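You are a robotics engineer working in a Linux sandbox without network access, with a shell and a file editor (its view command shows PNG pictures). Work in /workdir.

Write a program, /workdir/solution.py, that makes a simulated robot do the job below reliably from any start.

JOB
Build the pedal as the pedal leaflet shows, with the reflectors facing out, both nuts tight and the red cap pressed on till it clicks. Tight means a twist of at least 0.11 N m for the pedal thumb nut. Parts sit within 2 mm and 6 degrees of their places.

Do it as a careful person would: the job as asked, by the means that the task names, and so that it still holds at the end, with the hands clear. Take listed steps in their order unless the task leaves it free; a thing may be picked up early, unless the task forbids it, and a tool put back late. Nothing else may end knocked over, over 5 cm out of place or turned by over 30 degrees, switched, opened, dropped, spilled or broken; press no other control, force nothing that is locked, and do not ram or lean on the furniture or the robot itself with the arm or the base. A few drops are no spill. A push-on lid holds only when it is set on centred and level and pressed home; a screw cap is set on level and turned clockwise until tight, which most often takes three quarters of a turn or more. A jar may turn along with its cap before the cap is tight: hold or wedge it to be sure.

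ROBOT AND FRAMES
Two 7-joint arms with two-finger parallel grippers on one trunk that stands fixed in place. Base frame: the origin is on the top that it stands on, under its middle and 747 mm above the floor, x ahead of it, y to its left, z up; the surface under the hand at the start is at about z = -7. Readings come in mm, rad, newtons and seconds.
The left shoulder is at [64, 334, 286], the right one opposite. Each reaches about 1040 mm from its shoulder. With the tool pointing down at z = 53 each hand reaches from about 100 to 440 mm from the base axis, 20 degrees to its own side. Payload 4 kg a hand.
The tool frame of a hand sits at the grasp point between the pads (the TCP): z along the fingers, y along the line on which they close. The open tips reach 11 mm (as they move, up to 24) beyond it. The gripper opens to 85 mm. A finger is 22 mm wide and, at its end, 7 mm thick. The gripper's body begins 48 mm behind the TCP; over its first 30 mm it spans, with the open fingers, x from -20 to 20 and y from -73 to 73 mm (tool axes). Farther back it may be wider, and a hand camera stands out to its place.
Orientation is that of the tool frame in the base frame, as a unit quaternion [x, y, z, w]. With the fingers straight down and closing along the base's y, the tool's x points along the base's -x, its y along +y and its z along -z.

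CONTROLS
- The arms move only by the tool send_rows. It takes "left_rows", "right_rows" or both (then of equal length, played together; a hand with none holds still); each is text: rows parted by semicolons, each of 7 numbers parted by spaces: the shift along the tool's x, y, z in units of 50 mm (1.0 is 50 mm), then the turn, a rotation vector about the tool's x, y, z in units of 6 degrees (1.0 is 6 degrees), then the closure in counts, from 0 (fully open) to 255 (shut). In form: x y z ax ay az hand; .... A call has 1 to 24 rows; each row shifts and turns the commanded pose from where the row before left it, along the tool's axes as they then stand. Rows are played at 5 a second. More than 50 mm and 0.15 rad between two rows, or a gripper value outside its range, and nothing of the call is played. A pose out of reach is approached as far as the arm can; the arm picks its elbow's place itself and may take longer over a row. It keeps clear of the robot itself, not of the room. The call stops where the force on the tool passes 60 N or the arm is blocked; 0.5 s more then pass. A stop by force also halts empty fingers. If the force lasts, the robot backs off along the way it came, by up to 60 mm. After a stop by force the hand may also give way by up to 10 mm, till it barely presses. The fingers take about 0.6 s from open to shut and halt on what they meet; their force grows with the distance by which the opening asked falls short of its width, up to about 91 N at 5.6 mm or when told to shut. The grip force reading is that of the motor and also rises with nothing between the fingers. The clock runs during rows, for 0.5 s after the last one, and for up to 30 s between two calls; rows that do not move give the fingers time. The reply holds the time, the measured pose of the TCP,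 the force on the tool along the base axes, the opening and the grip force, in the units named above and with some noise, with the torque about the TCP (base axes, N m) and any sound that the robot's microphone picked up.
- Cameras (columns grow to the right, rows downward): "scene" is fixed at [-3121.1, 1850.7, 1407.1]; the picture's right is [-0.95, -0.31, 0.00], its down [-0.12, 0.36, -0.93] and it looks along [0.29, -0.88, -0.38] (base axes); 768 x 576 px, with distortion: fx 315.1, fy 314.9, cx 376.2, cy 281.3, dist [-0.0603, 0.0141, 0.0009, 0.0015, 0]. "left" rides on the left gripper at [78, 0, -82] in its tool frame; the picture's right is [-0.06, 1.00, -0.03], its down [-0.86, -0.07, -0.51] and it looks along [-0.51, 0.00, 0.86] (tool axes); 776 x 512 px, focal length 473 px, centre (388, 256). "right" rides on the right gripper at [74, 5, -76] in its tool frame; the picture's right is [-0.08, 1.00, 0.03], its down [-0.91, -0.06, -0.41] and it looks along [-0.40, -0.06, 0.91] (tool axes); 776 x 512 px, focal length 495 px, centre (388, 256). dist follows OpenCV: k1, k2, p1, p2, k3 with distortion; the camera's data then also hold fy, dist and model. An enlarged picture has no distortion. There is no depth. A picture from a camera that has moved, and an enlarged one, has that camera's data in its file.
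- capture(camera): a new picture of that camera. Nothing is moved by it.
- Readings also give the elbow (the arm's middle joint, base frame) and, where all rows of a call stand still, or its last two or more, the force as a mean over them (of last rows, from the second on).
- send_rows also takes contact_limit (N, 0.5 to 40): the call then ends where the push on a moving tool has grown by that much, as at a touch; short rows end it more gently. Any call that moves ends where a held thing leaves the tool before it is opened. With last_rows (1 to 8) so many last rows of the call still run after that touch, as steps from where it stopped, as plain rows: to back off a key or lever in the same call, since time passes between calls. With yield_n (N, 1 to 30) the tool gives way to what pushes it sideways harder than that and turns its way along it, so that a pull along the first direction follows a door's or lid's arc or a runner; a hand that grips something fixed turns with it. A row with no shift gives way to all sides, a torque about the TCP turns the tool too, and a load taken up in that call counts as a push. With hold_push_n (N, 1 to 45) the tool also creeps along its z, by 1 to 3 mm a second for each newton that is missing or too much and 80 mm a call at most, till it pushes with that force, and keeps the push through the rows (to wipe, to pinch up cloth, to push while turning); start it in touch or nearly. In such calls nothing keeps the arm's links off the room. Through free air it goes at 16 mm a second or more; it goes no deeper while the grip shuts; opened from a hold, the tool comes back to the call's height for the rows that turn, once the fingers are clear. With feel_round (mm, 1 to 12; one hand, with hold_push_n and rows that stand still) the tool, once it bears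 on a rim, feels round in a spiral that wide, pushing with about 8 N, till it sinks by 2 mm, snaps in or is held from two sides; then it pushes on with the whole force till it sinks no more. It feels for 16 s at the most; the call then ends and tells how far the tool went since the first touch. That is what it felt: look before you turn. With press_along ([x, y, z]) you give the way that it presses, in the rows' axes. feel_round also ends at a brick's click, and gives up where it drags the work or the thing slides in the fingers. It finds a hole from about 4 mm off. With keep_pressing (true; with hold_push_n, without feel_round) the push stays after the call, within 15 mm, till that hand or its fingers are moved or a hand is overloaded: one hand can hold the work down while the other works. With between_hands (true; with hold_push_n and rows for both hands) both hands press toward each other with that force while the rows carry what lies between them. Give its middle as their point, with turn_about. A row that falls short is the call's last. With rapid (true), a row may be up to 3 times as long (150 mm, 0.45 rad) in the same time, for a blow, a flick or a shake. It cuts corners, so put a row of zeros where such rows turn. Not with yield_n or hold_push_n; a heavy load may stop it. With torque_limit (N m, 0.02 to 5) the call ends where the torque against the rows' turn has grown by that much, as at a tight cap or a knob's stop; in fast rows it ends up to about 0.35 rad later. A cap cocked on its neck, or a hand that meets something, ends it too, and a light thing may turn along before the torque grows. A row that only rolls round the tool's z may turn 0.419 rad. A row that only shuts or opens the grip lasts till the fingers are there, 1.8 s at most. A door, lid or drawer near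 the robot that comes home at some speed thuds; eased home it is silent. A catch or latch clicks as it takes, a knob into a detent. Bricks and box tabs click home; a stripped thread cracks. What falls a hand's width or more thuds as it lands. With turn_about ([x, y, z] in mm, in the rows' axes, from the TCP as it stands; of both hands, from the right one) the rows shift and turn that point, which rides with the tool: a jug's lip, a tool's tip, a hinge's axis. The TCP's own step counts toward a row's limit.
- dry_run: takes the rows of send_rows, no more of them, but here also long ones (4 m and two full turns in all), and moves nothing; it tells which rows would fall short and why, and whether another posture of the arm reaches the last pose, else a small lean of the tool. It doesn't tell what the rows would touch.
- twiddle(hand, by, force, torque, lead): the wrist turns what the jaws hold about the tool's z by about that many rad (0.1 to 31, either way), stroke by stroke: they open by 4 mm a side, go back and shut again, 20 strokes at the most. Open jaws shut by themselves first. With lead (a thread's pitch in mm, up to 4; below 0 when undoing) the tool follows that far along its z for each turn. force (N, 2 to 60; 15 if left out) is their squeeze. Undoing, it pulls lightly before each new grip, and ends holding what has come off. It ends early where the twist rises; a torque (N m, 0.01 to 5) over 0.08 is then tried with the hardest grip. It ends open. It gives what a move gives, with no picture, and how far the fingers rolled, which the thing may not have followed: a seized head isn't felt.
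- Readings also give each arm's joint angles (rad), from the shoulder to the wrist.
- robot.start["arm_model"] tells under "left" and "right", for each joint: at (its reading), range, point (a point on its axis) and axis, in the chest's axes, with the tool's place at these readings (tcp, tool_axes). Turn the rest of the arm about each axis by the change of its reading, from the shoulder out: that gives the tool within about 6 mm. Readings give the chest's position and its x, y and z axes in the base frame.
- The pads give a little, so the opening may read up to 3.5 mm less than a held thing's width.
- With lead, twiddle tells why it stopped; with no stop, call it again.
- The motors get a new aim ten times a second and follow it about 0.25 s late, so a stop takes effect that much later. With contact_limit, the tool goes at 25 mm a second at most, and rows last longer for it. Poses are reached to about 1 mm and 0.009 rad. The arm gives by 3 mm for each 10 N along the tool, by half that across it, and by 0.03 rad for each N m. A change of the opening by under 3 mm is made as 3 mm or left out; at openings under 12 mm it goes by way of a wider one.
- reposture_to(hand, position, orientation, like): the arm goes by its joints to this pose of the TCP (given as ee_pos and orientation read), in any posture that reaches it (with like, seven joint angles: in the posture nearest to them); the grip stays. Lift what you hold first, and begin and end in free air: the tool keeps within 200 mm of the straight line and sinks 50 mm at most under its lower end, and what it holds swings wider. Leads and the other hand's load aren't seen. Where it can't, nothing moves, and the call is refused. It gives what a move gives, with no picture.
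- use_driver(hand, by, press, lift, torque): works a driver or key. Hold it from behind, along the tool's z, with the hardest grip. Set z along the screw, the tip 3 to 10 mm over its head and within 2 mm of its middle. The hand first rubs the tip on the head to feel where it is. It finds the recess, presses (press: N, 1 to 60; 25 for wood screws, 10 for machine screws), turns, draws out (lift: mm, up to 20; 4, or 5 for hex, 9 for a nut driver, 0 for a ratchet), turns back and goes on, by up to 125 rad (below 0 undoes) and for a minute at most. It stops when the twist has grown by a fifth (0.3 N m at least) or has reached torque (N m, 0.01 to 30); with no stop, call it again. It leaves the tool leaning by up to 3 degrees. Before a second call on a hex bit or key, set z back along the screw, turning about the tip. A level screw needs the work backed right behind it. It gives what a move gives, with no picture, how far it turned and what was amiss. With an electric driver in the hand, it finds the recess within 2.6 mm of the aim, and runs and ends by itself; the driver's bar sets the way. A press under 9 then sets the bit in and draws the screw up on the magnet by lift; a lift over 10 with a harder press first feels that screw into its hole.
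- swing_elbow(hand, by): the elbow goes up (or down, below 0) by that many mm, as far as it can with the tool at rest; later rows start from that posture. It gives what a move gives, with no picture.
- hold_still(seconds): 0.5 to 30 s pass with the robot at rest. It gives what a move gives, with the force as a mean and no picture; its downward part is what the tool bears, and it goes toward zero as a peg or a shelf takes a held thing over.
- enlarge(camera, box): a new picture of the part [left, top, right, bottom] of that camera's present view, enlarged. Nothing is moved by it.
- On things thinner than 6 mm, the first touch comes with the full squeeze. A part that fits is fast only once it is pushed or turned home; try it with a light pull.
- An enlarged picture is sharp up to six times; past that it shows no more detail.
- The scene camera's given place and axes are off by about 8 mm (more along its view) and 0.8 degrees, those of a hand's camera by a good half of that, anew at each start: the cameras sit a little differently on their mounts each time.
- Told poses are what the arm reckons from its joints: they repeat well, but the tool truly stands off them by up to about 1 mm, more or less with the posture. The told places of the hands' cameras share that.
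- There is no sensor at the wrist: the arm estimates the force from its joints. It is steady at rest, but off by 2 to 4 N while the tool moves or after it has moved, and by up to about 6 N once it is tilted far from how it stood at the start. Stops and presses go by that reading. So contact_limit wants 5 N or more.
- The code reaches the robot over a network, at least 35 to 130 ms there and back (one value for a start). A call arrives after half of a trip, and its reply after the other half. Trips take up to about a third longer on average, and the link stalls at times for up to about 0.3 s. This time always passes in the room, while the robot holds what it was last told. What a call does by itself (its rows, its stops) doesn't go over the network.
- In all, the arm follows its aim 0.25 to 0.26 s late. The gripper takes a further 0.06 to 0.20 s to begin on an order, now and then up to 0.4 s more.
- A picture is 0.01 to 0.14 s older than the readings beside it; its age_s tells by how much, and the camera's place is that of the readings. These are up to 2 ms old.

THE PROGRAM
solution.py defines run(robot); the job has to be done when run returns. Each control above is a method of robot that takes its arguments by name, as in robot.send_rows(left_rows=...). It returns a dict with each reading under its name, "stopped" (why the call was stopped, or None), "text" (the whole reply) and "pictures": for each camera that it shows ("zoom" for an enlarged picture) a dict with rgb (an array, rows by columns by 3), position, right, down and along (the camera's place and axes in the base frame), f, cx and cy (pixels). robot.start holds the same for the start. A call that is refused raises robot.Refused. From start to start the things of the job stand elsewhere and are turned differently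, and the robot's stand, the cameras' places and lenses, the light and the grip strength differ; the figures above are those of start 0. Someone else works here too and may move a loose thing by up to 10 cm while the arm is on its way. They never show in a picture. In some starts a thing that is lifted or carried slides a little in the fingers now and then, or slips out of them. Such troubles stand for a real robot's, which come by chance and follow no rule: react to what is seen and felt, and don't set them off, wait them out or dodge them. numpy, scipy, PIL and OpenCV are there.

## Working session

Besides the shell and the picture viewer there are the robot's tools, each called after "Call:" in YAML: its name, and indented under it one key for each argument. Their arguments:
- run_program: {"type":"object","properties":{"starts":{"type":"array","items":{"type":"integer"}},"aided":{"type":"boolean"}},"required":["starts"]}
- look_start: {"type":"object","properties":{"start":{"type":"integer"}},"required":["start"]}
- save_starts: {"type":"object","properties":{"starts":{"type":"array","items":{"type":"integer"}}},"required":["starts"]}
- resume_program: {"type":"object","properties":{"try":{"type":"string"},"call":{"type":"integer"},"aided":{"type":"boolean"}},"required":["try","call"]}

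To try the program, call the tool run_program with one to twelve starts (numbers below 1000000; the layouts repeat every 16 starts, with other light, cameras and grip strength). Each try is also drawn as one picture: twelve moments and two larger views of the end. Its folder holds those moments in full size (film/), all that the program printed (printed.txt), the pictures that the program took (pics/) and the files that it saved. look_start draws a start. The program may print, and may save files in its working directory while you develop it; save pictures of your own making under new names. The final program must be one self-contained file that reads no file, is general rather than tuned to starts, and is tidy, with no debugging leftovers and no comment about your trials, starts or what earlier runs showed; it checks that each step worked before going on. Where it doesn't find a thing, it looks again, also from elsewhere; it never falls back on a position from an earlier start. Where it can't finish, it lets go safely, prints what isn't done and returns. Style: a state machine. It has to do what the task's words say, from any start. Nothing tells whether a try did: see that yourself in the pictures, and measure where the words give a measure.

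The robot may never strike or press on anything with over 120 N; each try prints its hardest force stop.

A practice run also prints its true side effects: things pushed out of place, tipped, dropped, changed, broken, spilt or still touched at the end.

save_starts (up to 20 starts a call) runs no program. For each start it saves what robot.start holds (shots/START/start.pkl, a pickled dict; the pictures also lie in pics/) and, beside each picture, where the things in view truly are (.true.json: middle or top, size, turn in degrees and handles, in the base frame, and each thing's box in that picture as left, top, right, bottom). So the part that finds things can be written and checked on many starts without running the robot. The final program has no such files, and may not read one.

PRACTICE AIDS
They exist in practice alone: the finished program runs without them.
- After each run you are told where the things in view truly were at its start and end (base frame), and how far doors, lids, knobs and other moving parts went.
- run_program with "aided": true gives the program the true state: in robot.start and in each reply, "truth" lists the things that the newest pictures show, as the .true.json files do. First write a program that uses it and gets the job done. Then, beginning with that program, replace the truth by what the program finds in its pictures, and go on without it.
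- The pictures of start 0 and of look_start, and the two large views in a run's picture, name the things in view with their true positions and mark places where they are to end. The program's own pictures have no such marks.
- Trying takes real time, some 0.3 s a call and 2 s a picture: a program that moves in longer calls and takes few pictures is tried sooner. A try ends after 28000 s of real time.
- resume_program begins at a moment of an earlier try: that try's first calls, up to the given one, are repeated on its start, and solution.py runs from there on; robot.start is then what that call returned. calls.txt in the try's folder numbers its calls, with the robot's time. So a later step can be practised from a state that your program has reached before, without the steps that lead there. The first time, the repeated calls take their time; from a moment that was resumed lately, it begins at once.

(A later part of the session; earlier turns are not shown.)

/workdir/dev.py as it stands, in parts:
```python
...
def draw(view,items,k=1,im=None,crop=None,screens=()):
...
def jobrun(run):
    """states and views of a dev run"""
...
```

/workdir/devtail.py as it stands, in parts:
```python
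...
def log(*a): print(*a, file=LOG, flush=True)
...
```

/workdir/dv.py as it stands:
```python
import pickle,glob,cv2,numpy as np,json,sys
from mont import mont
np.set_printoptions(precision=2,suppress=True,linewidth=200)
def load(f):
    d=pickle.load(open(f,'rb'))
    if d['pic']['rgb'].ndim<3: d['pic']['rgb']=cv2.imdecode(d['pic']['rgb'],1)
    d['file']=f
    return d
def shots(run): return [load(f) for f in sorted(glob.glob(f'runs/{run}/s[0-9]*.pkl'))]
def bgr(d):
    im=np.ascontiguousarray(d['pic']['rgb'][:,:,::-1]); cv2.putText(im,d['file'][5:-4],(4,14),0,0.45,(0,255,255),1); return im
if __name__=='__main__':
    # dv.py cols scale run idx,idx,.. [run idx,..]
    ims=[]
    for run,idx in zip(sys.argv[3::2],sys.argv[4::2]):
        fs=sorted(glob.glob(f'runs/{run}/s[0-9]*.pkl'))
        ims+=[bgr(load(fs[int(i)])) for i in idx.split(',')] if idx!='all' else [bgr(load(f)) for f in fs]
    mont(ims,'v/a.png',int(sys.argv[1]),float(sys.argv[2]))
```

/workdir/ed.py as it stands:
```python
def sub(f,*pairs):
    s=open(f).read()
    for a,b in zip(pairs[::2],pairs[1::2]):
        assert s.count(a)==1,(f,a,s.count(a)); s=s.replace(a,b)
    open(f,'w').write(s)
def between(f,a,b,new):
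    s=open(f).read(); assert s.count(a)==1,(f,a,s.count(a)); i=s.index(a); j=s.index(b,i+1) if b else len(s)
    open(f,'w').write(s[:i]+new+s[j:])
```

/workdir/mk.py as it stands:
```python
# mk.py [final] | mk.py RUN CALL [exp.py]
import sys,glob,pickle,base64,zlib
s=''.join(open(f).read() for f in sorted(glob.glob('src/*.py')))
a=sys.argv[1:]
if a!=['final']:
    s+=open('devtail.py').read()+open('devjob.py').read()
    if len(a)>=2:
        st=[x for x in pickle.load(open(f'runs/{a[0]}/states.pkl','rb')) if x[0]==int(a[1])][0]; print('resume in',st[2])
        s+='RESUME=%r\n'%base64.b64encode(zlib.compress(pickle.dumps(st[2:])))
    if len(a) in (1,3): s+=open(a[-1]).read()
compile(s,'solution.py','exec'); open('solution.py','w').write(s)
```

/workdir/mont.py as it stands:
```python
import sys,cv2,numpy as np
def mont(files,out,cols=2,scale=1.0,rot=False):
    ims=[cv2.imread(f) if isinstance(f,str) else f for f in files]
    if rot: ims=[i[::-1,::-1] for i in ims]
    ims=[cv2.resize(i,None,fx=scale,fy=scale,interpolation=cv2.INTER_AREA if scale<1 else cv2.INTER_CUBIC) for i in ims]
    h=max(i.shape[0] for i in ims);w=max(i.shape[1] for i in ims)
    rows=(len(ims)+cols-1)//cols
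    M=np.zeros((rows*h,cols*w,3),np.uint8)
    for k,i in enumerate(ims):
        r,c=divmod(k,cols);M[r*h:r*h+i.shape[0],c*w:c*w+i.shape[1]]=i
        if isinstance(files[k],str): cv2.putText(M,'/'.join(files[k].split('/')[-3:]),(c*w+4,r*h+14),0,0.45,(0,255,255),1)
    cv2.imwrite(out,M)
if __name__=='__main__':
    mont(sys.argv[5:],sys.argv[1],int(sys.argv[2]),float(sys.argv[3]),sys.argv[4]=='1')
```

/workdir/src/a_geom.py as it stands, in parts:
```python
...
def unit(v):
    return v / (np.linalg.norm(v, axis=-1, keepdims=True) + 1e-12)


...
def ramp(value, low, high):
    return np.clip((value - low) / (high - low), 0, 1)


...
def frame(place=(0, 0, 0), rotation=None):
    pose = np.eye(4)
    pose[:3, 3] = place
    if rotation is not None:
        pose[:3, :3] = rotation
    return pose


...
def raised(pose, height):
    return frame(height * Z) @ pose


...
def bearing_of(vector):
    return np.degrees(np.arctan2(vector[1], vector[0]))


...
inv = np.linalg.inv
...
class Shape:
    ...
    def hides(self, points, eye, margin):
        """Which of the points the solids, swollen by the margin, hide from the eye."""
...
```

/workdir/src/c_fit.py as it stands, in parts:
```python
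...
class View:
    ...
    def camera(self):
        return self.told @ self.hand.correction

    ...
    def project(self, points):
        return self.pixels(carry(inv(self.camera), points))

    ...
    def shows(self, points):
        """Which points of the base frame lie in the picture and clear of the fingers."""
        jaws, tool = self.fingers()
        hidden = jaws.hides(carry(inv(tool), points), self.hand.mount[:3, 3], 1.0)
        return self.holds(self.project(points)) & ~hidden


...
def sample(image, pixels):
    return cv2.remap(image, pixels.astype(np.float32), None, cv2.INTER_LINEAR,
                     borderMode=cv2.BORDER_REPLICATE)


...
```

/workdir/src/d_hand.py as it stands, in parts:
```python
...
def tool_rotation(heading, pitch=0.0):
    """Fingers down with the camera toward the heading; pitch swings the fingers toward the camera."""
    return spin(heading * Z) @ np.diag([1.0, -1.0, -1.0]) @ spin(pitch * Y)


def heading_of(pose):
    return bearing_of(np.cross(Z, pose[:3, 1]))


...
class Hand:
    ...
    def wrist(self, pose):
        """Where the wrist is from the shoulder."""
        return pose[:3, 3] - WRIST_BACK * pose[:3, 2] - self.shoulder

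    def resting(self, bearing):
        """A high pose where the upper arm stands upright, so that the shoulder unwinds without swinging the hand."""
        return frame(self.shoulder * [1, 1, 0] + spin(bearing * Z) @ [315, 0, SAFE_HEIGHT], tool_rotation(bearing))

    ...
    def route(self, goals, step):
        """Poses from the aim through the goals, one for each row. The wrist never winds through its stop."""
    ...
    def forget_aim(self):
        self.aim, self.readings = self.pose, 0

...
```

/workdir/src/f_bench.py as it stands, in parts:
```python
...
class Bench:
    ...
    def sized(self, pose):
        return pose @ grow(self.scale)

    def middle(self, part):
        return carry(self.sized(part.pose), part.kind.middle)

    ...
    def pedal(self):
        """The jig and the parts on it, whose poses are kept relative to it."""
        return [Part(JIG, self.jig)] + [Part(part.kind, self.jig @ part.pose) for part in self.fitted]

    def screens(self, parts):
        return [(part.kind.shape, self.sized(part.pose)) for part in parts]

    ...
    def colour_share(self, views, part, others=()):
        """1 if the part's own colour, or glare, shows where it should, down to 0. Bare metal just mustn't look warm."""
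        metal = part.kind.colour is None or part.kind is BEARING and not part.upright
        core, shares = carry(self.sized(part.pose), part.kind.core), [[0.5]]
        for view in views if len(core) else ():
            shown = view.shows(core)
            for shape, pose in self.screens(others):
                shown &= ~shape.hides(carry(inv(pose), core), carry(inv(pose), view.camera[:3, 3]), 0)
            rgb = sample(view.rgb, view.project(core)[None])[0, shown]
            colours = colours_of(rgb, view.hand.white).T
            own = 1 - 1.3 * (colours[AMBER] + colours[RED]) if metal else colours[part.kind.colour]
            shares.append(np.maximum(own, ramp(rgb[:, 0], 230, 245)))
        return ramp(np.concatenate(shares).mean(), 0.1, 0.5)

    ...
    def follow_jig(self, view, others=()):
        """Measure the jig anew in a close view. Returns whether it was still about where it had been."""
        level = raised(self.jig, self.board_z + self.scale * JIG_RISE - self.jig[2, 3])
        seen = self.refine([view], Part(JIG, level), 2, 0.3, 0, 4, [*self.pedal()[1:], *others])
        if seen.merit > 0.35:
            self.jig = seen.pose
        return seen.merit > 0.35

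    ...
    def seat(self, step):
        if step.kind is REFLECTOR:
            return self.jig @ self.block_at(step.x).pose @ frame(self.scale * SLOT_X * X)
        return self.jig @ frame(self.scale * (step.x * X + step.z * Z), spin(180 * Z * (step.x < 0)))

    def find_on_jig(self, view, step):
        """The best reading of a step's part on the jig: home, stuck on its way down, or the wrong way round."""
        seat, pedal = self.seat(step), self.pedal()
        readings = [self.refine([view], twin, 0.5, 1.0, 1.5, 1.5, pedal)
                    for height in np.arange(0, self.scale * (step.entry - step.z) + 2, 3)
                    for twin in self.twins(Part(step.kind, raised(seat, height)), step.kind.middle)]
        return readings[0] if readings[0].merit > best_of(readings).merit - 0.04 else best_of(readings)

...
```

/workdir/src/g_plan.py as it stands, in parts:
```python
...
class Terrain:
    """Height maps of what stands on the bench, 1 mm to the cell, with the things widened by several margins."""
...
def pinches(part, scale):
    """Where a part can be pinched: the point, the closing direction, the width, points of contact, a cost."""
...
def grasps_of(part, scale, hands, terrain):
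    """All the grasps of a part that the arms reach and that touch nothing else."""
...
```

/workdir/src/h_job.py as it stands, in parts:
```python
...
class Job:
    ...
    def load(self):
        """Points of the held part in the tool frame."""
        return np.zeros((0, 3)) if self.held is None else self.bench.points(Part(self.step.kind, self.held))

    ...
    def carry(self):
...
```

View /workdir/v/a.png

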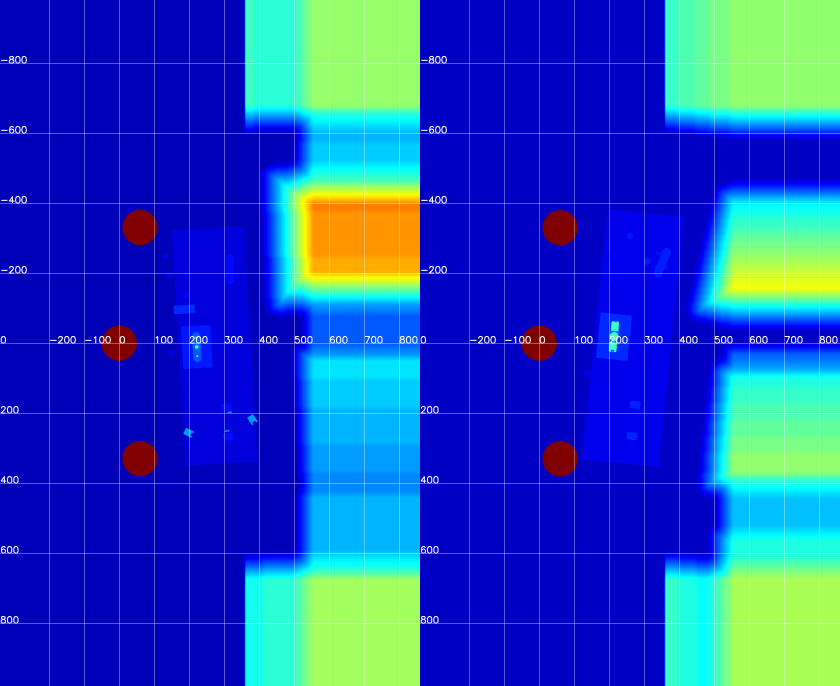

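```bash
cd /workdir && grep -l "leant on" runs/*/moves.txt; cat > t12.py <<'E'
from dev import *
import re
rows=[]
for f in sorted(glob.glob('runs/0[23][0-9]_*/moves.txt')):
    if int(f[5:8])<25: continue
    for l in open(f):
        m=re.match(r'(\d+) t\d+ \w+ ([lr]) .*?\[([-\d., ]+)\] F .* q \[([^\]]*)\]',l)
        if not m: continue
        q=np.array(m[4].split(),float); s=1 if m[2]=='l' else -1; a=-s*q[0]
        e=np.array([64,s*334,286])+420*np.array([np.sin(q[1])*np.cos(a),np.sin(q[1])*np.sin(a),np.cos(q[1])])
        if e[2]<400: rows.append((f[5:-10],int(m[1]),m[2],e.round(),m[3],q))
last=None
for r in rows:
    if last and last[0]==r[0] and r[1]-last[1]<8 and r[3][2]>last[3][2]-25: continue
    print(*r); last=r
E
python3 t12.py | cut -c1-170 | head -60; python3 - <<'E'
import json,glob
for f in sorted(glob.glob('/workdir/shots/*/pics/*.true.json'))[:9]:
    T=json.load(open(f)); T=T if isinstance(T,list) else T.get('things',T)
    for t in T:
        if 'leaflet' in t['name']: print(f[15:18],{k:v for k,v in t.items() if k not in('box','handles')})
E
```

```text
runs/026_start0/moves.txt
runs/030_start27/moves.txt
runs/030_start29/moves.txt
runs/030_start30/moves.txt
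runs/032_start35/moves.txt
runs/032_start37/moves.txt
runs/032_start39/moves.txt
runs/032_start40/moves.txt
026_start0 370 l [471. 434. 257.] 315.2, 10.2, 162.2 [-0.24  1.64 -1.71  1.55  0.62  1.42  1.32]
026_start0 371 l [457. 439. 182.] 316.2, 11.0, 43.4 [-0.26  1.82 -1.58  1.52  0.78  1.38  1.46]
029_start18 336 l [132. -66. 394.] 301.3, -316.3, 18.0 [-1.74 -1.31 -2.27  0.68 -0.85  1.38  0.42]
030_start27 435 r [349. -45. 394.] 334.8, 186.7, 23.9 [-2.35 -1.31 -2.71  1.13 -1.31  1.65  2.55]
030_start27 492 l [467. 403. 382.] 354.2, 17.4, 76.7 [-0.17  1.34 -1.12  1.48  0.3   1.22  1.81]
030_start27 505 l [470. 433. 328.] 336.1, 8.2, 153.7 [-0.24  1.47 -1.45  1.48  0.39  1.35  1.58]
030_start27 507 l [473. 430. 282.] 335.7, 8.6, 77.8 [-0.23  1.58 -1.37  1.47  0.48  1.3   1.65]
030_start27 511 l [472. 425. 249.] 335.7, 8.6, 23.3 [-0.22  1.66 -1.31  1.44  0.53  1.28  1.72]
030_start27 641 l [ 68. -72. 394.] 214.9, -394.7, 15.5 [-1.58 -1.31 -2.27  0.71 -0.92  1.2   0.29]
030_start29 109 l [158. -67. 370.] 197.6, -390.1, 105.0 [-1.8  -1.37 -2.54  0.04 -0.64  1.71 -0.02]
030_start29 150 r [298.   0. 386.] 205.7, -478.5, 21.5 [ 0.96  1.33  0.73  2.37 -0.07  0.47 -2.67]
030_start29 646 r [ 96.  75. 374.] 328.6, 8.1, 84.7 [-1.65 -1.36 -2.05  1.02 -0.38  1.82 -2.16]
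030_start29 650 r [101.  81. 341.] 328.9, 8.0, 29.3 [-1.66 -1.44 -2.09  1.   -0.42  1.76 -2.21]
030_start29 763 r [ 92.  77. 370.] 333.0, 3.3, 83.2 [-1.64 -1.37 -2.03  1.04 -0.39  1.8  -2.13]
030_start29 767 r [101.  81. 337.] 332.5, 4.0, 28.4 [-1.66 -1.45 -2.06  1.02 -0.44  1.75 -2.18]
030_start30 129 l [305.  -3. 357.] 85.3, -218.2, 74.3 [ 0.95  1.4  -0.58  0.77 -0.29  1.67  2.58]
030_start30 133 l [301. -12. 312.] 84.9, -217.3, 20.3 [ 0.97  1.51 -0.57  0.7  -0.26  1.67  2.62]
031_start31 89 l [ 68. -72. 394.] 192.1, -368.7, 41.6 [-1.58 -1.31 -2.07  0.73 -1.2   1.43 -1.69]
031_start34 326 l [132. -65. 398.] 301.5, -316.4, 17.6 [-1.74 -1.3  -2.29  0.68 -0.83  1.38  0.41]
032_start35 421 l [467. 437. 345.] 344.5, 17.2, 167.5 [-0.25  1.43 -1.43  1.45  0.35  1.39  1.61]
032_start35 422 l [472. 434. 299.] 343.8, 17.7, 85.5 [-0.24  1.54 -1.34  1.46  0.43  1.32  1.69]
032_start35 426 l [472. 430. 265.] 344.4, 17.7, 31.5 [-0.23  1.62 -1.28  1.44  0.48  1.28  1.75]
032_start37 134 l [420. 125. 362.] 200.2, -310.5, 155.3 [ 0.53  1.39 -1.23  1.07  0.17  1.06  1.52]
032_start37 135 l [424. 118. 312.] 199.9, -311.6, 79.7 [ 0.54  1.51 -1.2   1.05  0.2   1.01  1.6 ]
032_start37 139 l [422. 115. 278.] 199.1, -311.1, 25.2 [ 0.55  1.59 -1.17  1.02  0.21  0.99  1.66]
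032_start37 159 r [333. -27. 386.] 197.7, -317.6, 64.6 [-2.29 -1.33 -2.08  1.95 -0.48  1.5  -1.77]
032_start37 161 r [343. -28. 357.] 198.5, -316.4, 28.0 [-2.31 -1.4  -2.14  1.92 -0.55  1.47 -1.8 ]
032_start37 209 l [453. 183. 236.] 218.2, -98.2, 155.2 [ 0.37  1.69 -1.83  1.14  0.71  1.8   1.49]
032_start37 210 l [448. 190. 195.] 218.4, -98.2, 83.7 [ 0.36  1.79 -1.78  1.14  0.81  1.76  1.57]
032_start37 218 l [455. 182. 257.] 217.5, -102.5, 155.4 [ 0.37  1.64 -1.77  1.14  0.68  1.77  1.54]
032_start37 244 r [ 474. -413.  332.] 350.4, -3.2, 193.5 [-0.19  1.46 -1.68  1.44  0.59  1.48  1.35]
032_start37 245 r [ 476. -417.  291.] 355.8, -0.1, 116.9 [-0.2   1.56 -1.6   1.48  0.69  1.39  1.43]
032_start37 254 r [ 473. -417.  337.] 351.0, -3.2, 193.6 [-0.2   1.45 -1.66  1.45  0.57  1.46  1.36]
032_start37 255 r [ 475. -417.  299.] 356.8, 1.5, 117.2 [-0.2   1.54 -1.58  1.48  0.68  1.37  1.44]
032_start37 264 r [ 472. -417.  341.] 350.3, -3.6, 193.7 [-0.2   1.44 -1.65  1.45  0.56  1.45  1.37]
032_start37 265 r [ 475. -422.  299.] 356.0, -0.7, 117.3 [-0.21  1.54 -1.57  1.48  0.67  1.37  1.45]
032_start37 274 r [ 472. -417.  345.] 351.2, -3.9, 193.9 [-0.2   1.43 -1.64  1.45  0.56  1.45  1.37]
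032_start37 275 r [ 474. -421.  303.] 356.4, -0.4, 117.0 [-0.21  1.53 -1.56  1.49  0.67  1.36  1.45]
032_start37 284 r [ 471. -416.  349.] 350.9, -2.8, 194.0 [-0.2   1.42 -1.63  1.44  0.55  1.46  1.39]
032_start37 285 r [ 475. -417.  307.] 355.9, -0.0, 117.0 [-0.2   1.52 -1.55  1.48  0.65  1.36  1.47]
032_start37 293 r [ 472. -417.  341.] 362.6, 4.1, 157.6 [-0.2   1.44 -1.58  1.47  0.61  1.38  1.46]
032_start38 150 l [206. -56. 353.] 168.7, -364.7, 104.3 [-1.92 -1.41 -2.4   0.06 -1.16  1.82 -1.82]
032_start39 121 l [478. 342. 353.] 316.4, -46.5, 159.9 [-0.02  1.41 -1.36  1.33  0.3   1.42  1.68]
032_start39 122 l [483. 338. 312.] 314.9, -47.9, 89.4 [-0.01  1.51 -1.29  1.33  0.36  1.36  1.75]
032_start39 126 l [484. 334. 278.] 316.0, -46.8, 34.6 [ 0.    1.59 -1.24  1.29  0.41  1.34  1.81]
032_start39 345 l [474. 350. 374.] 278.4, -74.0, 197.6 [-0.04  1.36 -1.59  1.55  0.53  1.23  1.25]
032_start39 346 l [483. 351. 299.] 279.6, -73.8, 82.0 [-0.04  1.54 -1.45  1.59  0.67  1.11  1.34]
032_start40 523 l [125. 735. 394.] 296.0, 229.1, 94.7 [-1.42  1.31 -0.93  2.44 -0.07  0.35  2.81]
032_start40 527 l [131. 747. 324.] 296.7, 230.6, 40.6 [-1.41  1.48 -0.85  2.37  0.21  0.33  2.67]
032_start40 697 r [ 92.  73. 386.] 326.8, 19.7, 84.4 [-1.64 -1.33 -1.98  1.07 -0.5   1.78 -2.14]
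032_start40 701 r [ 93.  80. 349.] 327.0, 20.0, 29.6 [-1.64 -1.42 -2.    1.07 -0.56  1.72 -2.17]
032_start40 798 r [ 92.  73. 386.] 329.0, 22.3, 83.3 [-1.64 -1.33 -1.99  1.06 -0.48  1.77 -2.14]
032_start40 802 r [ 93.  80. 349.] 330.1, 23.0, 29.4 [-1.64 -1.42 -2.01  1.04 -0.55  1.72 -2.17]
0/p {'name': 'pedal leaflet', 'centre': [570.0, -291.0, 117.0], 'size': [392.0, 180.0, 247.0], 'yaw': -88.0, 'tilt': 0, 'foot_top_z': [-7.0, 240.0]}
0/p {'name': 'cassette leaflet', 'centre': [552.0, 156.0, 117.0], 'size': [392.0, 180.0, 247.0], 'yaw': -85.0, 'tilt': 0, 'foot_top_z': [-7.0, 240.0]}
0/p {'name': 'pedal leaflet', 'centre': [570.0, -291.0, 117.0], 'size': [392.0, 180.0, 247.0], 'yaw': -88.0, 'tilt': 0, 'foot_top_z': [-7.0, 240.0]}
0/p {'name': 'cassette leaflet', 'centre': [552.0, 156.0, 117.0], 'size': [392.0, 180.0, 247.0], 'yaw': -85.0, 'tilt': 0, 'foot_top_z': [-7.0, 240.0]}
0/p {'name': 'pedal leaflet', 'centre': [570.0, -291.0, 117.0], 'size': [392.0, 180.0, 247.0], 'yaw': -88.0, 'tilt': 0, 'foot_top_z': [-7.0, 240.0]}
0/p {'name': 'cassette leaflet', 'centre': [552.0, 156.0, 117.0], 'size': [392.0, 180.0, 247.0], 'yaw': -85.0, 'tilt': 0, 'foot_top_z': [-7.0, 240.0]}
1/p {'name': 'cassette leaflet', 'centre': [569.0, 182.0, 124.0], 'size': [402.0, 184.0, 254.0], 'yaw': -87.0, 'tilt': 0, 'foot_top_z': [-3.0, 251.0]}
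1/p {'name': 'pedal leaflet', 'centre': [559.0, -255.0, 124.0], 'size': [402.0, 184.0, 254.0], 'yaw': -87.0, 'tilt': 0, 'foot_top_z': [-3.0, 251.0]}
1/p {'name': 'cassette leaflet', 'centre': [569.0, 182.0, 124.0], 'size': [402.0, 184.0, 254.0], 'yaw': -87.0, 'tilt': 0, 'foot_top_z': [-3.0, 251.0]}
1/p {'name': 'pedal leaflet', 'centre': [559.0, -255.0, 124.0], 'size': [402.0, 184.0, 254.0], 'yaw': -87.0, 'tilt': 0, 'foot_top_z': [-3.0, 251.0]}
1/p {'name': 'cassette leaflet', 'centre': [569.0, 182.0, 124.0], 'size': [402.0, 184.0, 254.0], 'yaw': -87.0, 'tilt': 0, 'foot_top_z': [-3.0, 251.0]}
1/p {'name': 'pedal leaflet', 'centre': [559.0, -255.0, 124.0], 'size': [402.0, 184.0, 254.0], 'yaw': -87.0, 'tilt': 0, 'foot_top_z': [-3.0, 251.0]}
10/ {'name': 'pedal leaflet', 'centre': [572.0, -254.0, 114.0], 'size': [390.0, 179.0, 246.0], 'yaw': -94.0, 'tilt': 0, 'foot_top_z': [-9.0, 237.0]}
10/ {'name': 'cassette leaflet', 'centre': [595.0, 245.0, 114.0], 'size': [390.0, 179.0, 246.0], 'yaw': -90.0, 'tilt': 0, 'foot_top_z': [-9.0, 237.0]}
10/ {'name': 'pedal leaflet', 'centre': [572.0, -254.0, 114.0], 'size': [390.0, 179.0, 246.0], 'yaw': -94.0, 'tilt': 0, 'foot_top_z': [-9.0, 237.0]}
10/ {'name': 'cassette leaflet', 'centre': [595.0, 245.0, 114.0], 'size': [390.0, 179.0, 246.0], 'yaw': -90.0, 'tilt': 0, 'foot_top_z': [-9.0, 237.0]}
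10/ {'name': 'pedal leaflet', 'centre': [572.0, -254.0, 114.0], 'size': [390.0, 179.0, 246.0], 'yaw': -94.0, 'tilt': 0, 'foot_top_z': [-9.0, 237.0]}
10/ {'name': 'cassette leaflet', 'centre': [595.0, 245.0, 114.0], 'size': [390.0, 179.0, 246.0], 'yaw': -90.0, 'tilt': 0, 'foot_top_z': [-9.0, 237.0]}
```

```bash
cd /workdir && grep "leant on" runs/026_start0/moves.txt runs/030_*/moves.txt runs/032_start{39,40}/moves.txt | sed -E "s/runs\///; s/\/moves.txt//; s/send_ro //; s/F \[[^]]*\]//; s/'head pan[^']*'//; s/'hardest[^']*'//" | cut -c1-230; python3 - <<'E'
import pickle,numpy as np
np.set_printoptions(precision=2,suppress=True,linewidth=200)
s=pickle.load(open('/workdir/shots/0/start.pkl','rb'))
for k,v in s['arm_model']['left'].items(): print(k,np.array(v).tolist())
print([k for k in s])
E
```

```text
026_start0:371 t809 l 24 212 {'contact_limit': 8} [316.2, 11.0, 43.4]  g 17.2 33.6 q [-0.26  1.82 -1.58  1.52  0.78  1.38  1.46] ['the left forearm leant on something, up to 5 N']
026_start0:372 t810 l 3 212 {'contact_limit': 8} [316.1, 10.9, 29.4]  g 17.2 33.1 q [-0.26  1.84 -1.57  1.51  0.79  1.38  1.48] ['the left forearm leant on something, up to 6 N']
030_start27:371 t637 l 24 193 {'contact_limit': 8} [354.0, 21.4, 73.2]  g 24.3 27.6 q [-0.07  1.24 -0.75  1.43 -0.13  1.26  2.21] ['the left forearm leant on something, up to 4 N']
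030_start27:372 t638 l 2 193 {'contact_limit': 8} [354.6, 21.2, 63.7]  g 24.3 27.5 q [-0.07  1.26 -0.75  1.43 -0.12  1.25  2.22] ['the left forearm leant on something, up to 11 N']
030_start27:373 t640 l 5 193 {'contact_limit': 5} [354.9, 21.3, 60.2]  g 24.3 27.5 q [-0.07  1.27 -0.74  1.42 -0.12  1.26  2.23] ['the left forearm leant on something, up to 8 N', "stopped in row 5 (left hand): the force on the to
030_start27:511 t888 l 8 185 {'contact_limit': 8} [335.7, 8.6, 23.3]  g 23.2 0.1 q [-0.22  1.66 -1.31  1.44  0.53  1.28  1.72] ['the left forearm leant on something, up to 13 N']
030_start29:510 t867 l 24 233 {'contact_limit': 8} [350.9, 2.6, 79.2]  g 11.7 25.3 q [-2.63 -1.09 -2.8   1.41 -0.89  1.68  2.81] ['the left wrist leant on something, up to 5 N']
030_start29:511 t868 l 2 233 {'contact_limit': 8} [351.3, 2.5, 69.3]  g 11.7 24.9 q [-2.62 -1.12 -2.77  1.41 -0.91  1.69  2.83] ['the left wrist leant on something, up to 6 N']
030_start30:287 t457 r 24 211 {'contact_limit': 8} [363.0, -3.2, 73.6]  g 17.9 25.0 q [-0.04  1.26 -0.78  1.37 -0.12  1.29 -0.97] ['the right forearm leant on something, up to 8 N']
030_start30:288 t458 r 2 211 {'contact_limit': 8} [363.3, -2.1, 66.0]  g 17.9 25.2 q [-0.04  1.28 -0.77  1.36 -0.12  1.28 -0.96] ['the right forearm leant on something, up to 12 N']
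030_start30:289 t459 r 5 211 {'contact_limit': 5} [363.1, -2.0, 66.1]  g 17.9 24.9 q [-0.03  1.28 -0.77  1.36 -0.12  1.28 -0.96] ['the right forearm leant on something, up to 4 N', "stopped in row 4 (right hand): the force on the 
032_start39:124 t190 l 2 149  [316.5, -47.3, 72.7]  g 35.1 0.1 q [-0.01  1.54 -1.28  1.31  0.38  1.36  1.77] ['the left forearm leant on something, up to 5 N']
032_start39:126 t192 l 8 149 {'contact_limit': 8} [316.0, -46.8, 34.6]  g 35.1 0.1 q [ 0.    1.59 -1.24  1.29  0.41  1.34  1.81] ['the left forearm leant on something, up to 23 N']
032_start40:290 t479 l 24 211 {'contact_limit': 8} [343.4, 14.9, 71.2]  g 18.5 20.0 q [-0.07  1.27 -0.81  1.44 -0.08  1.25 -0.99] ['the left forearm leant on something, up to 5 N', ]
032_start40:378 t618 r 24 194 {'contact_limit': 8} [346.7, -0.5, 80.5]  g 24.0 21.2 q [-2.61 -1.1  -2.76  1.43 -0.92  1.7   2.84] ['the right forearm leant on something, up to 10 N', ]
032_start40:808 t1314 r 24 216 {'contact_limit': 8} [341.9, -1.1, 42.4]  g 16.3 17.5 q [-2.43 -1.04 -2.59  1.58 -0.98  1.5  -0.23] ['the right forearm leant on something, up to 7 N', ]
at [0.79849, 0.64612, 0.00733, 0.77091, -0.00471, 1.72404, 2.34817]
range [[-3.05433, 3.05433], [-2.19911, 2.19911], [-3.05433, 3.05433], [0.03491, 2.53073], [-3.05433, 3.05433], [-2.04204, 2.04204], [-3.05433, 3.05433]]
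point [[60.0, 330.0, -128.3], [63.9, 333.8, 0.0], [156.8, 247.5, 168.0], [240.6, 152.3, 336.0], [380.6, 1.0, 367.9], [453.9, -73.8, 384.1], [453.8, -74.0, 216.7]]
axis [[0.0, 0.0, -1.0], [0.7164, 0.6977, 0.0], [0.4201, -0.4313, 0.7985], [0.7123, 0.7019, 0.0044], [0.6931, -0.7043, 0.1532], [0.7128, 0.7014, -0.0002], [0.0002, -0.0006, -1.0]]
slides [False, False, False, False, False, False, False]
tcp [453.8, -74.0, 74.6]
tool_axes [[-1.0, 0.0, -0.0002], [0.0, 1.0, -0.0006], [0.0002, -0.0006, -1.0]]
['stopped', 'text', 'time_s', 'left_ee_pos', 'left_orientation', 'left_wrist_force', 'left_ft_torque', 'left_finger_gap', 'left_gripper_force', 'left_joint angles', 'left_elbow', 'right_ee_pos', 'right_orientation', 'right_wrist_force', 'right_ft_torque', 'right_finger_gap', 'right_gripper_force', 'right_joint angles', 'right_elbow', 'chest position', 'chest axes', 'pictures', 'arm_model']
```

```bash
cd /workdir && python3 - <<'E'
from dev import *
ims=[]
for run,p in (('032_start35',100),('032_start39',90)):
    S,at,view=jobrun(run); j=at(p); v=view(p,j); b=j.bench; b.follow_jig(v); s=b.find_on_jig(v,j.step)
    core=carry(b.sized(s.pose),s.kind.core); shown=v.shows(core)
    for shape,pose in b.screens(b.pedal()): shown&=~shape.hides(carry(inv(pose),core),carry(inv(pose),v.camera[:3,3]),0)
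    print(s.merit,b.colour_share([v],s,b.pedal()),shown.astype(int),carry(inv(b.seat(j.step)),v.camera[:3,3]), sample(v.rgb,v.project(core)[None])[0,shown].tolist())
    ims.append(draw(v,[(s.kind.shape,b.sized(s.pose))],3,crop=500,screens=b.screens(b.pedal())))
mont(ims,'v/a.png',2)
E
grep -h "find_on_jig.*reflector" runs/03[12]*/log.txt | cut -c1-130 | head -40
```

```text
0.36507851084801207 1.0 [0 0 0 0 0 0 1 1 1 1 1 1 1 1] [ 64.94 -52.12 202.24] [[17, 14, 14], [17, 17, 14], [20, 20, 18], [20, 18, 17], [19, 19, 16], [20, 18, 15], [19, 18, 15], [21, 21, 17]]
0.4393380773579742 1.0 [0 0 0 0 0 0 1 1 1 1 1 1 1 1] [ 63.73 -48.99 200.42] [[15, 12, 9], [7, 8, 6], [18, 14, 12], [14, 11, 9], [14, 9, 8], [14, 13, 11], [6, 4, 2], [17, 14, 10]]
    find_on_jig #43 0.3s first reflector m0.56 [-0.29  0.03 -0.44] yaw-1.2 tilt[ 0.9 -0.1] | err[ 0.3  0.7 -0.3] yaw94 tilt0
    find_on_jig #47 0.4s second reflector m0.72 [ 0.88 -0.17  1.4 ] yaw-0.3 tilt[0.3 0.5] | err[0.2 1.  1.5] yaw96 tilt0
    find_on_jig #47 0.3s first reflector m0.71 [-0.19  0.05  0.11] yaw0.7 tilt[ 0.2 -0.1] | err[0.3 0.  0.1] yaw90 tilt0
    find_on_jig #51 0.4s second reflector m0.67 [-0.23 -0.1  -0.17] yaw0.9 tilt[0.8 0.4] | err[ 0.1 -0.1 -0.2] yaw90 tilt0
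    find_on_jig #46 0.4s first reflector m0.76 [-0.06  0.1  -0.19] yaw-1.4 tilt[ 0.1 -0.4] | err[ 0.5  0.2 -1. ] yaw-92 tilt0
    find_on_jig #50 0.4s second reflector m0.74 [ 0.9  -0.04  1.38] yaw-1.4 tilt[0.1 0.1] | err[0.  0.5 0.6] yaw89 tilt0
    find_on_jig #43 0.4s first reflector m0.71 [-0.04 -0.04  0.06] yaw-0.3 tilt[0.1 0.1] | err[-0.   0.6  0.5] yaw85 tilt0
    find_on_jig #47 0.4s second reflector m0.71 [ 0.92 -0.    1.28] yaw0.0 tilt[ 0.1 -0. ] | err[1.1 0.8 1.8] yaw86 tilt0
    find_on_jig #50 0.2s first reflector m0.29 [-0.59 -0.48  9.29] yaw0.9 tilt[0.8 0.6] | err[-0.4  2.   9.6] yaw86 tilt0
    find_on_jig #51 0.4s first reflector m0.53 [-0.47 -0.02 -0.67] yaw-1.5 tilt[1.6 0. ] | err[ 0.3  1.2 -0.3] yaw86 tilt0
    find_on_jig #55 0.4s second reflector m0.64 [-0.37  0.05 -0.64] yaw-0.5 tilt[ 1.3 -0.2] | err[ 0.7 -1.2 -0.2] yaw89 tilt0
    find_on_jig #46 0.4s first reflector m0.86 [-0.12  0.01  0.15] yaw-0.5 tilt[-0.1 -0. ] | err[-0.6 -0.9  0.1] yaw92 tilt0
    find_on_jig #50 0.4s second reflector m0.67 [-0.05  0.3  -0.42] yaw-0.3 tilt[ 0.1 -1. ] | err[-1.  -0.2 -0.5] yaw92 tilt0
    find_on_jig #43 0.4s first reflector m0.73 [ 0.04 -0.03 -0.15] yaw0.4 tilt[0.2 0.1] | err[-0.4 -0.7 -0.5] yaw-94 tilt0
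    find_on_jig #47 0.4s second reflector m0.68 [-0.24 -0.09 -0.24] yaw0.7 tilt[0.8 0.4] | err[-0.3 -0.7 -0.6] yaw-93 tilt0
    find_on_jig #88 0.4s first reflector m0.70 [ 0.33  0.2  -0.3 ] yaw0.3 tilt[-0.4 -0.6] | err[ 0.8 -0.6 -0.2] yaw-83 tilt0
    find_on_jig #100 0.4s second reflector m0.37 [-0.44  0.31  5.31] yaw0.6 tilt[ 1.2 -1. ] | err[-7.3 77.3  5.4] yaw-83 tilt0
    find_on_jig #82 0.4s first reflector m0.71 [ 0.07  0.04 -0.16] yaw-1.1 tilt[-0.  -0.2] | err[ 0.3 -1.2 -0.3] yaw85 tilt0
    find_on_jig #90 0.4s second reflector m0.44 [ 0.14 -0.05  3.21] yaw0.2 tilt[-0.4  0.2] | err[ 3.1 73.1  3. ] yaw85 tilt0
    find_on_jig #104 0.4s first reflector m0.75 [ 0.11 -0.   -0.09] yaw1.5 tilt[0.1 0. ] | err[-0.3 -0.2  0.2] yaw90 tilt180
    find_on_jig #131 0.4s second reflector m0.67 [-0.25  0.07 -0.39] yaw1.3 tilt[ 0.9 -0.2] | err[-0.4 -0.9 -0.1] yaw-91 tilt180
```

View /workdir/v/a.png

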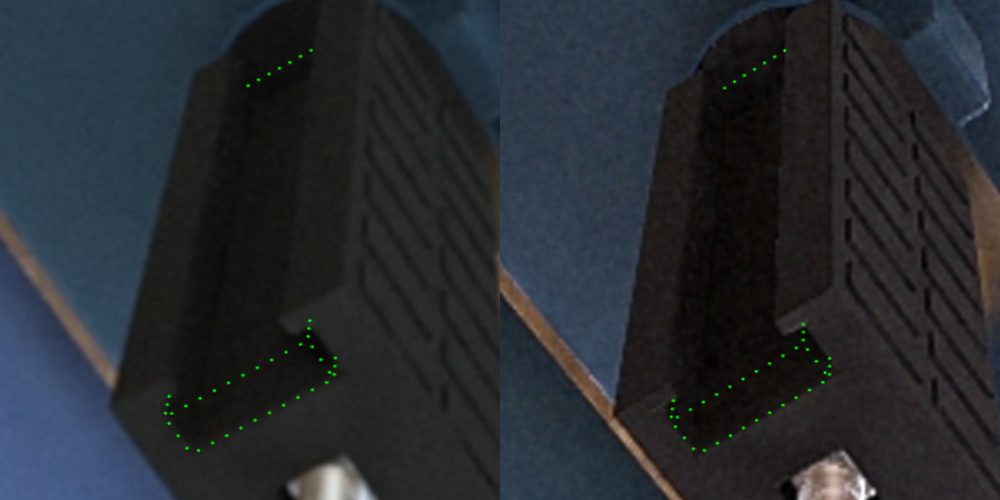

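```bash
cd /workdir && python3 - <<'E'
from ed import *
sub('src/f_bench.py','np.maximum(own, ramp(rgb[:, 0], 230, 245))','np.maximum(own, rgb[:, 0] > 238)')
E
cat t7.py; cat t2.py; python3 - <<'E'
from dev import *
S,at,view=jobrun('032_start36'); j=at(60); b=j.bench; p=j.part
others=b.pedal()+[o for o in b.loose if o is not p]; T=Terrain(b,others)
print(b.middle(p),b.columns)
for pt,cl,w,c,cost in pinches(p,b.scale): print(pt,cl,round(w,1),cost)
G=list(grasps_of(p,b.scale,j.hands,T)); print(len(G))
for g in G: print(g.hand.name,g.pose[:3,3],g.pose[:3,2],round(g.width),round(g.cost))
E
```

```text
# chains of plans for randomly lying parts
exec(open('dev.py').read())
class R: start=pickle.load(open('shots/3/start.pkl','rb'))
hands=[Hand(R,'left'),Hand(R,'right')]
rng=np.random.default_rng(int(sys.argv[1])); from collections import Counter; C=Counter()
def lean(P): return round(np.degrees(np.arcsin(P[2,0])))
for r in list(pickle.load(open('CAL.pkl','rb')))[int(sys.argv[1])%2::2]:
    b,V,T=oldbench(r); del V
    b.loose=[Part(KN[n],p,m) for n,p,m in pickle.load(open(f'v/loose_{r}.pkl','rb'))]
    for st in LEAFLET:
        p=[p for p in b.loose if p.kind is st.kind][0]; seat=frame(b.scale*np.array([st.x,0,st.z]),spin(180*Z*(st.x<0))); b.loose.remove(p); k=st.kind
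        ter=Terrain(b,b.pedal()+b.loose)
        wi=rng.integers(len(k.ways)); wi=wi or rng.integers(len(k.ways)); pat=Pattern(k,*k.ways[wi],b.scale)
        while 1:
            xy=carry(b.sized(b.board),[rng.uniform(-400,400),rng.uniform(-170,160),0]); off=b.beyond(xy,b.board,BOARD_OUTLINE)
            if abs(off)<pat.radius: continue
            xy[2]=b.board_z if off<0 else b.table_z
            q=Part(k,frame(xy,spin(rng.uniform(0,360)*Z))@pat.pose,1)
            if ter.over(b.points(q),7)>-1: break
        out=[]; t0=time.time(); res='LOOP'
        for n in range(5):
            b.loose.append(q)
            try: g=plan_grasp(q,b.jig@seat,b,hands,[])
            except Trouble: res='FAIL'; b.loose.remove(q); break
            b.loose.remove(q); out.append('%s%d/%d c%.0f>%d/%d'%(g.hand.name[0].upper(),heading_of(g.pose),lean(g.pose),g.cost,heading_of(g.goal),lean(g.goal)))
            if g.to_seat: res=n; break
            q=Part(k,g.goal@inv(g.pose)@q.pose,1); q.pose=raised(q.pose,b.board_z-b.points(q)[:,2].min())
        C[k.name,int(wi),res]+=1
        if res not in (0,1) or len(sys.argv)>2: print(r[9:],k.name,wi,xy.round(),res,'%.1fs'%(time.time()-t0),' | '.join(out),flush=True)
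        b.fitted.append(Part(st.kind,seat))
print(sorted(C.items(),key=str))
exec(open('dev.py').read())
class R: start=pickle.load(open('shots/3/start.pkl','rb'))
hands=[Hand(R,'left'),Hand(R,'right')]; print([h.shoulder for h in hands])
def truthparts(b,T):
    out=[]
    for t in T:
        k=KN.get(t['name'])
        if k: Rm=spin(t['yaw']*Z)@spin(t['tilt']*(X if t['tilt'] else Y)); out.append(Part(k,frame(t['centre']-Rm@k.centre*b.scale,Rm),1))
    return out
for r in pickle.load(open('CAL.pkl','rb')):
    b,V,T=oldbench(r); 
    try: b.loose=[Part(KN[n],p,m) for n,p,m in pickle.load(open(f'v/loose_{r}.pkl','rb'))]
    except FileNotFoundError:
        b.take_stock(V,[s.kind for s in LEAFLET],[]); pickle.dump([({v:k for k,v in KN.items()}[p.kind],p.pose,p.merit) for p in b.loose],open(f'v/loose_{r}.pkl','wb'))
    out=[]; t0=time.time()
    for st in LEAFLET:
        p=[p for p in b.loose if p.kind is st.kind][0]; seat=frame(b.scale*np.array([st.x,0,st.z]),spin(180*Z*(st.x<0)))
        try:
            g=plan_grasp(p,b.jig@seat,b,hands,[]); out.append('%s:%s%d/%d c%.0f%s'%(st.kind.name[-4:],g.hand.name[0].upper(),heading_of(g.pose),round(np.degrees(np.arcsin(g.pose[2,0]))),g.cost,'' if g.to_seat else ' STAGE(%d/%d)'%(heading_of(g.goal),round(np.degrees(np.arcsin(g.goal[2,0]))))))
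        except Trouble as e: out.append('FAIL '+st.title+str(b.middle(p).round()))
        b.loose.remove(p); b.fitted.append(Part(st.kind,seat))
    print(r[9:],'%.1fs'%(time.time()-t0),' '.join(out))
[94.42 -0.74  3.18] [array([0., 0.]), array([  60.1, -329.9]), array([ 60.1, 330.1])]
[73.78  5.06  3.28] [-0.36 -0.93  0.01] 25.4 5
[113.6  -10.34   3.1 ] [-0.36 -0.93  0.01] 25.4 5
[73.78  5.06  3.28] [ 0.36  0.93 -0.01] 25.4 5
[113.6  -10.34   3.1 ] [ 0.36  0.93 -0.01] 25.4 5
[94.42 -0.74  3.18] [-0.93  0.36  0.  ] 62.1 20
[94.42 -0.74  3.18] [ 0.93 -0.36 -0.  ] 62.1 20
0
```

```bash
cd /workdir && cat > exp1.py <<'E'

def experiment(job, robot):
    h = job.hand; h.forget_aim(); a = h.aim
    log(h.wrist(a), np.linalg.norm(h.wrist(a)), h.joints)
    out = unit(h.wrist(a) * [1, 1, 0]); tc = unit((a[:3, 3] - h.shoulder) * [1, 1, 0])
    for name, g in (('up', raised(a, 120)), ('back', a @ frame(-120 * Z)), ('out+up', frame(40 * out + 120 * Z) @ a), ('tc+up', frame(40 * tc + 120 * Z) @ a),
                    ('out', frame(40 * out) @ a), ('upright', frame(a[:3, 3] + 120 * Z, tool_rotation(heading_of(a)))), ('rest', h.resting(bearing_of(h.wrist(a))))):
        log(name, robot.dry_run(**h.rows(h.route([g], 30)))['text'][:260])
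    try: log(robot.swing_elbow(hand='right', by=100)['right_joint angles']); log(robot.dry_run(**h.rows(h.route([raised(a, 120)], 30)))['text'][:260])
    except robot.Refused as e: log(e)
E
python3 mk.py 032_start38 200 exp1.py
```

```text
resume in set_down
```

Call:
resume_program:
  try: "032_start38"
  call: 200

```text
start 38: the program ran to its end; ended at 341 s after 9 calls; force stops 0; side effects: pd barrel is still touched; picture: runs/033_start38/film.png
truly, at the start (base frame, mm): rubber tread block middle [456.0, 158.0, 25.0], turned -167.0 degrees; pedal thumb nut middle [410.0, -213.0, 1.0], turned 60.0 degrees; pedal leaflet middle [545.0, -294.0, 133.0], turned -97.0 degrees; cassette leaflet middle [646.0, 187.0, 133.0], turned -97.0 degrees; pedal board middle [308.0, -6.0, 8.0], turned -97.0 degrees; bicycle bell middle [806.0, -94.0, 41.0], turned 14.0 degrees; pedal spindle in its jig middle [255.0, 0.0, 64.0], turned -97.0 degrees
truly, at the end (base frame, mm): pedal barrel middle [131.0, -317.0, 18.0], turned -146.0 degrees; rubber tread block middle [456.0, 158.0, 25.0], turned -167.0 degrees; pedal spindle in its jig middle [255.0, 0.0, 64.0], turned -97.0 degrees; pedal board middle [308.0, -6.0, 8.0], turned -97.0 degrees; pedal leaflet middle [545.0, -294.0, 133.0], turned -97.0 degrees
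```

```bash
cd /workdir && cat runs/033*/log.txt
```

```text
[232.08 124.16  -5.77] 263.266064408128 [-0.15  1.04 -0.93  2.44  0.84  0.97 -1.01]
up right hand would fall short: row 1, 2, 3, 4 (row 1: the arm would meet the robot's body; short by 30.0 mm and 0.0 rad; no clear posture reaches the last pose from here; it does with the tool turned by [0.175, 0.122, -0.157] rad about the base axes)
back every row is in reach
out+up right hand would fall short: row 1, 2, 3, 4, 5 (row 1: the arm would meet the robot's body; short by 24.0 mm and 0.0 rad; another posture of the arm reaches the last pose)
tc+up right hand would fall short: row 1, 2, 3, 4, 5 (row 1: the arm would meet the robot's body; short by 24.0 mm and 0.0 rad; another posture of the arm reaches the last pose)
out every row is in reach
upright right hand would fall short: row 1, 2, 3, 5 (row 1: the arm would meet the robot's body; short by 24.0 mm and 0.14 rad; no clear posture reaches the last pose from here; it does with the tool turned by [0.105, 0.506, 0.0] rad about the base axes)
rest every row is in reach
[0.251, 0.789, -0.316, 2.459, 0.426, 0.644, -0.401]
right hand would fall short: row 1, 2, 3, 4 (row 1: the arm would meet the robot's body; short by 30.0 mm and 0.0 rad; no clear posture reaches the last pose from here; it does with the tool turned by [0.175, 0.122, -0.157] rad about the base axes)
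```

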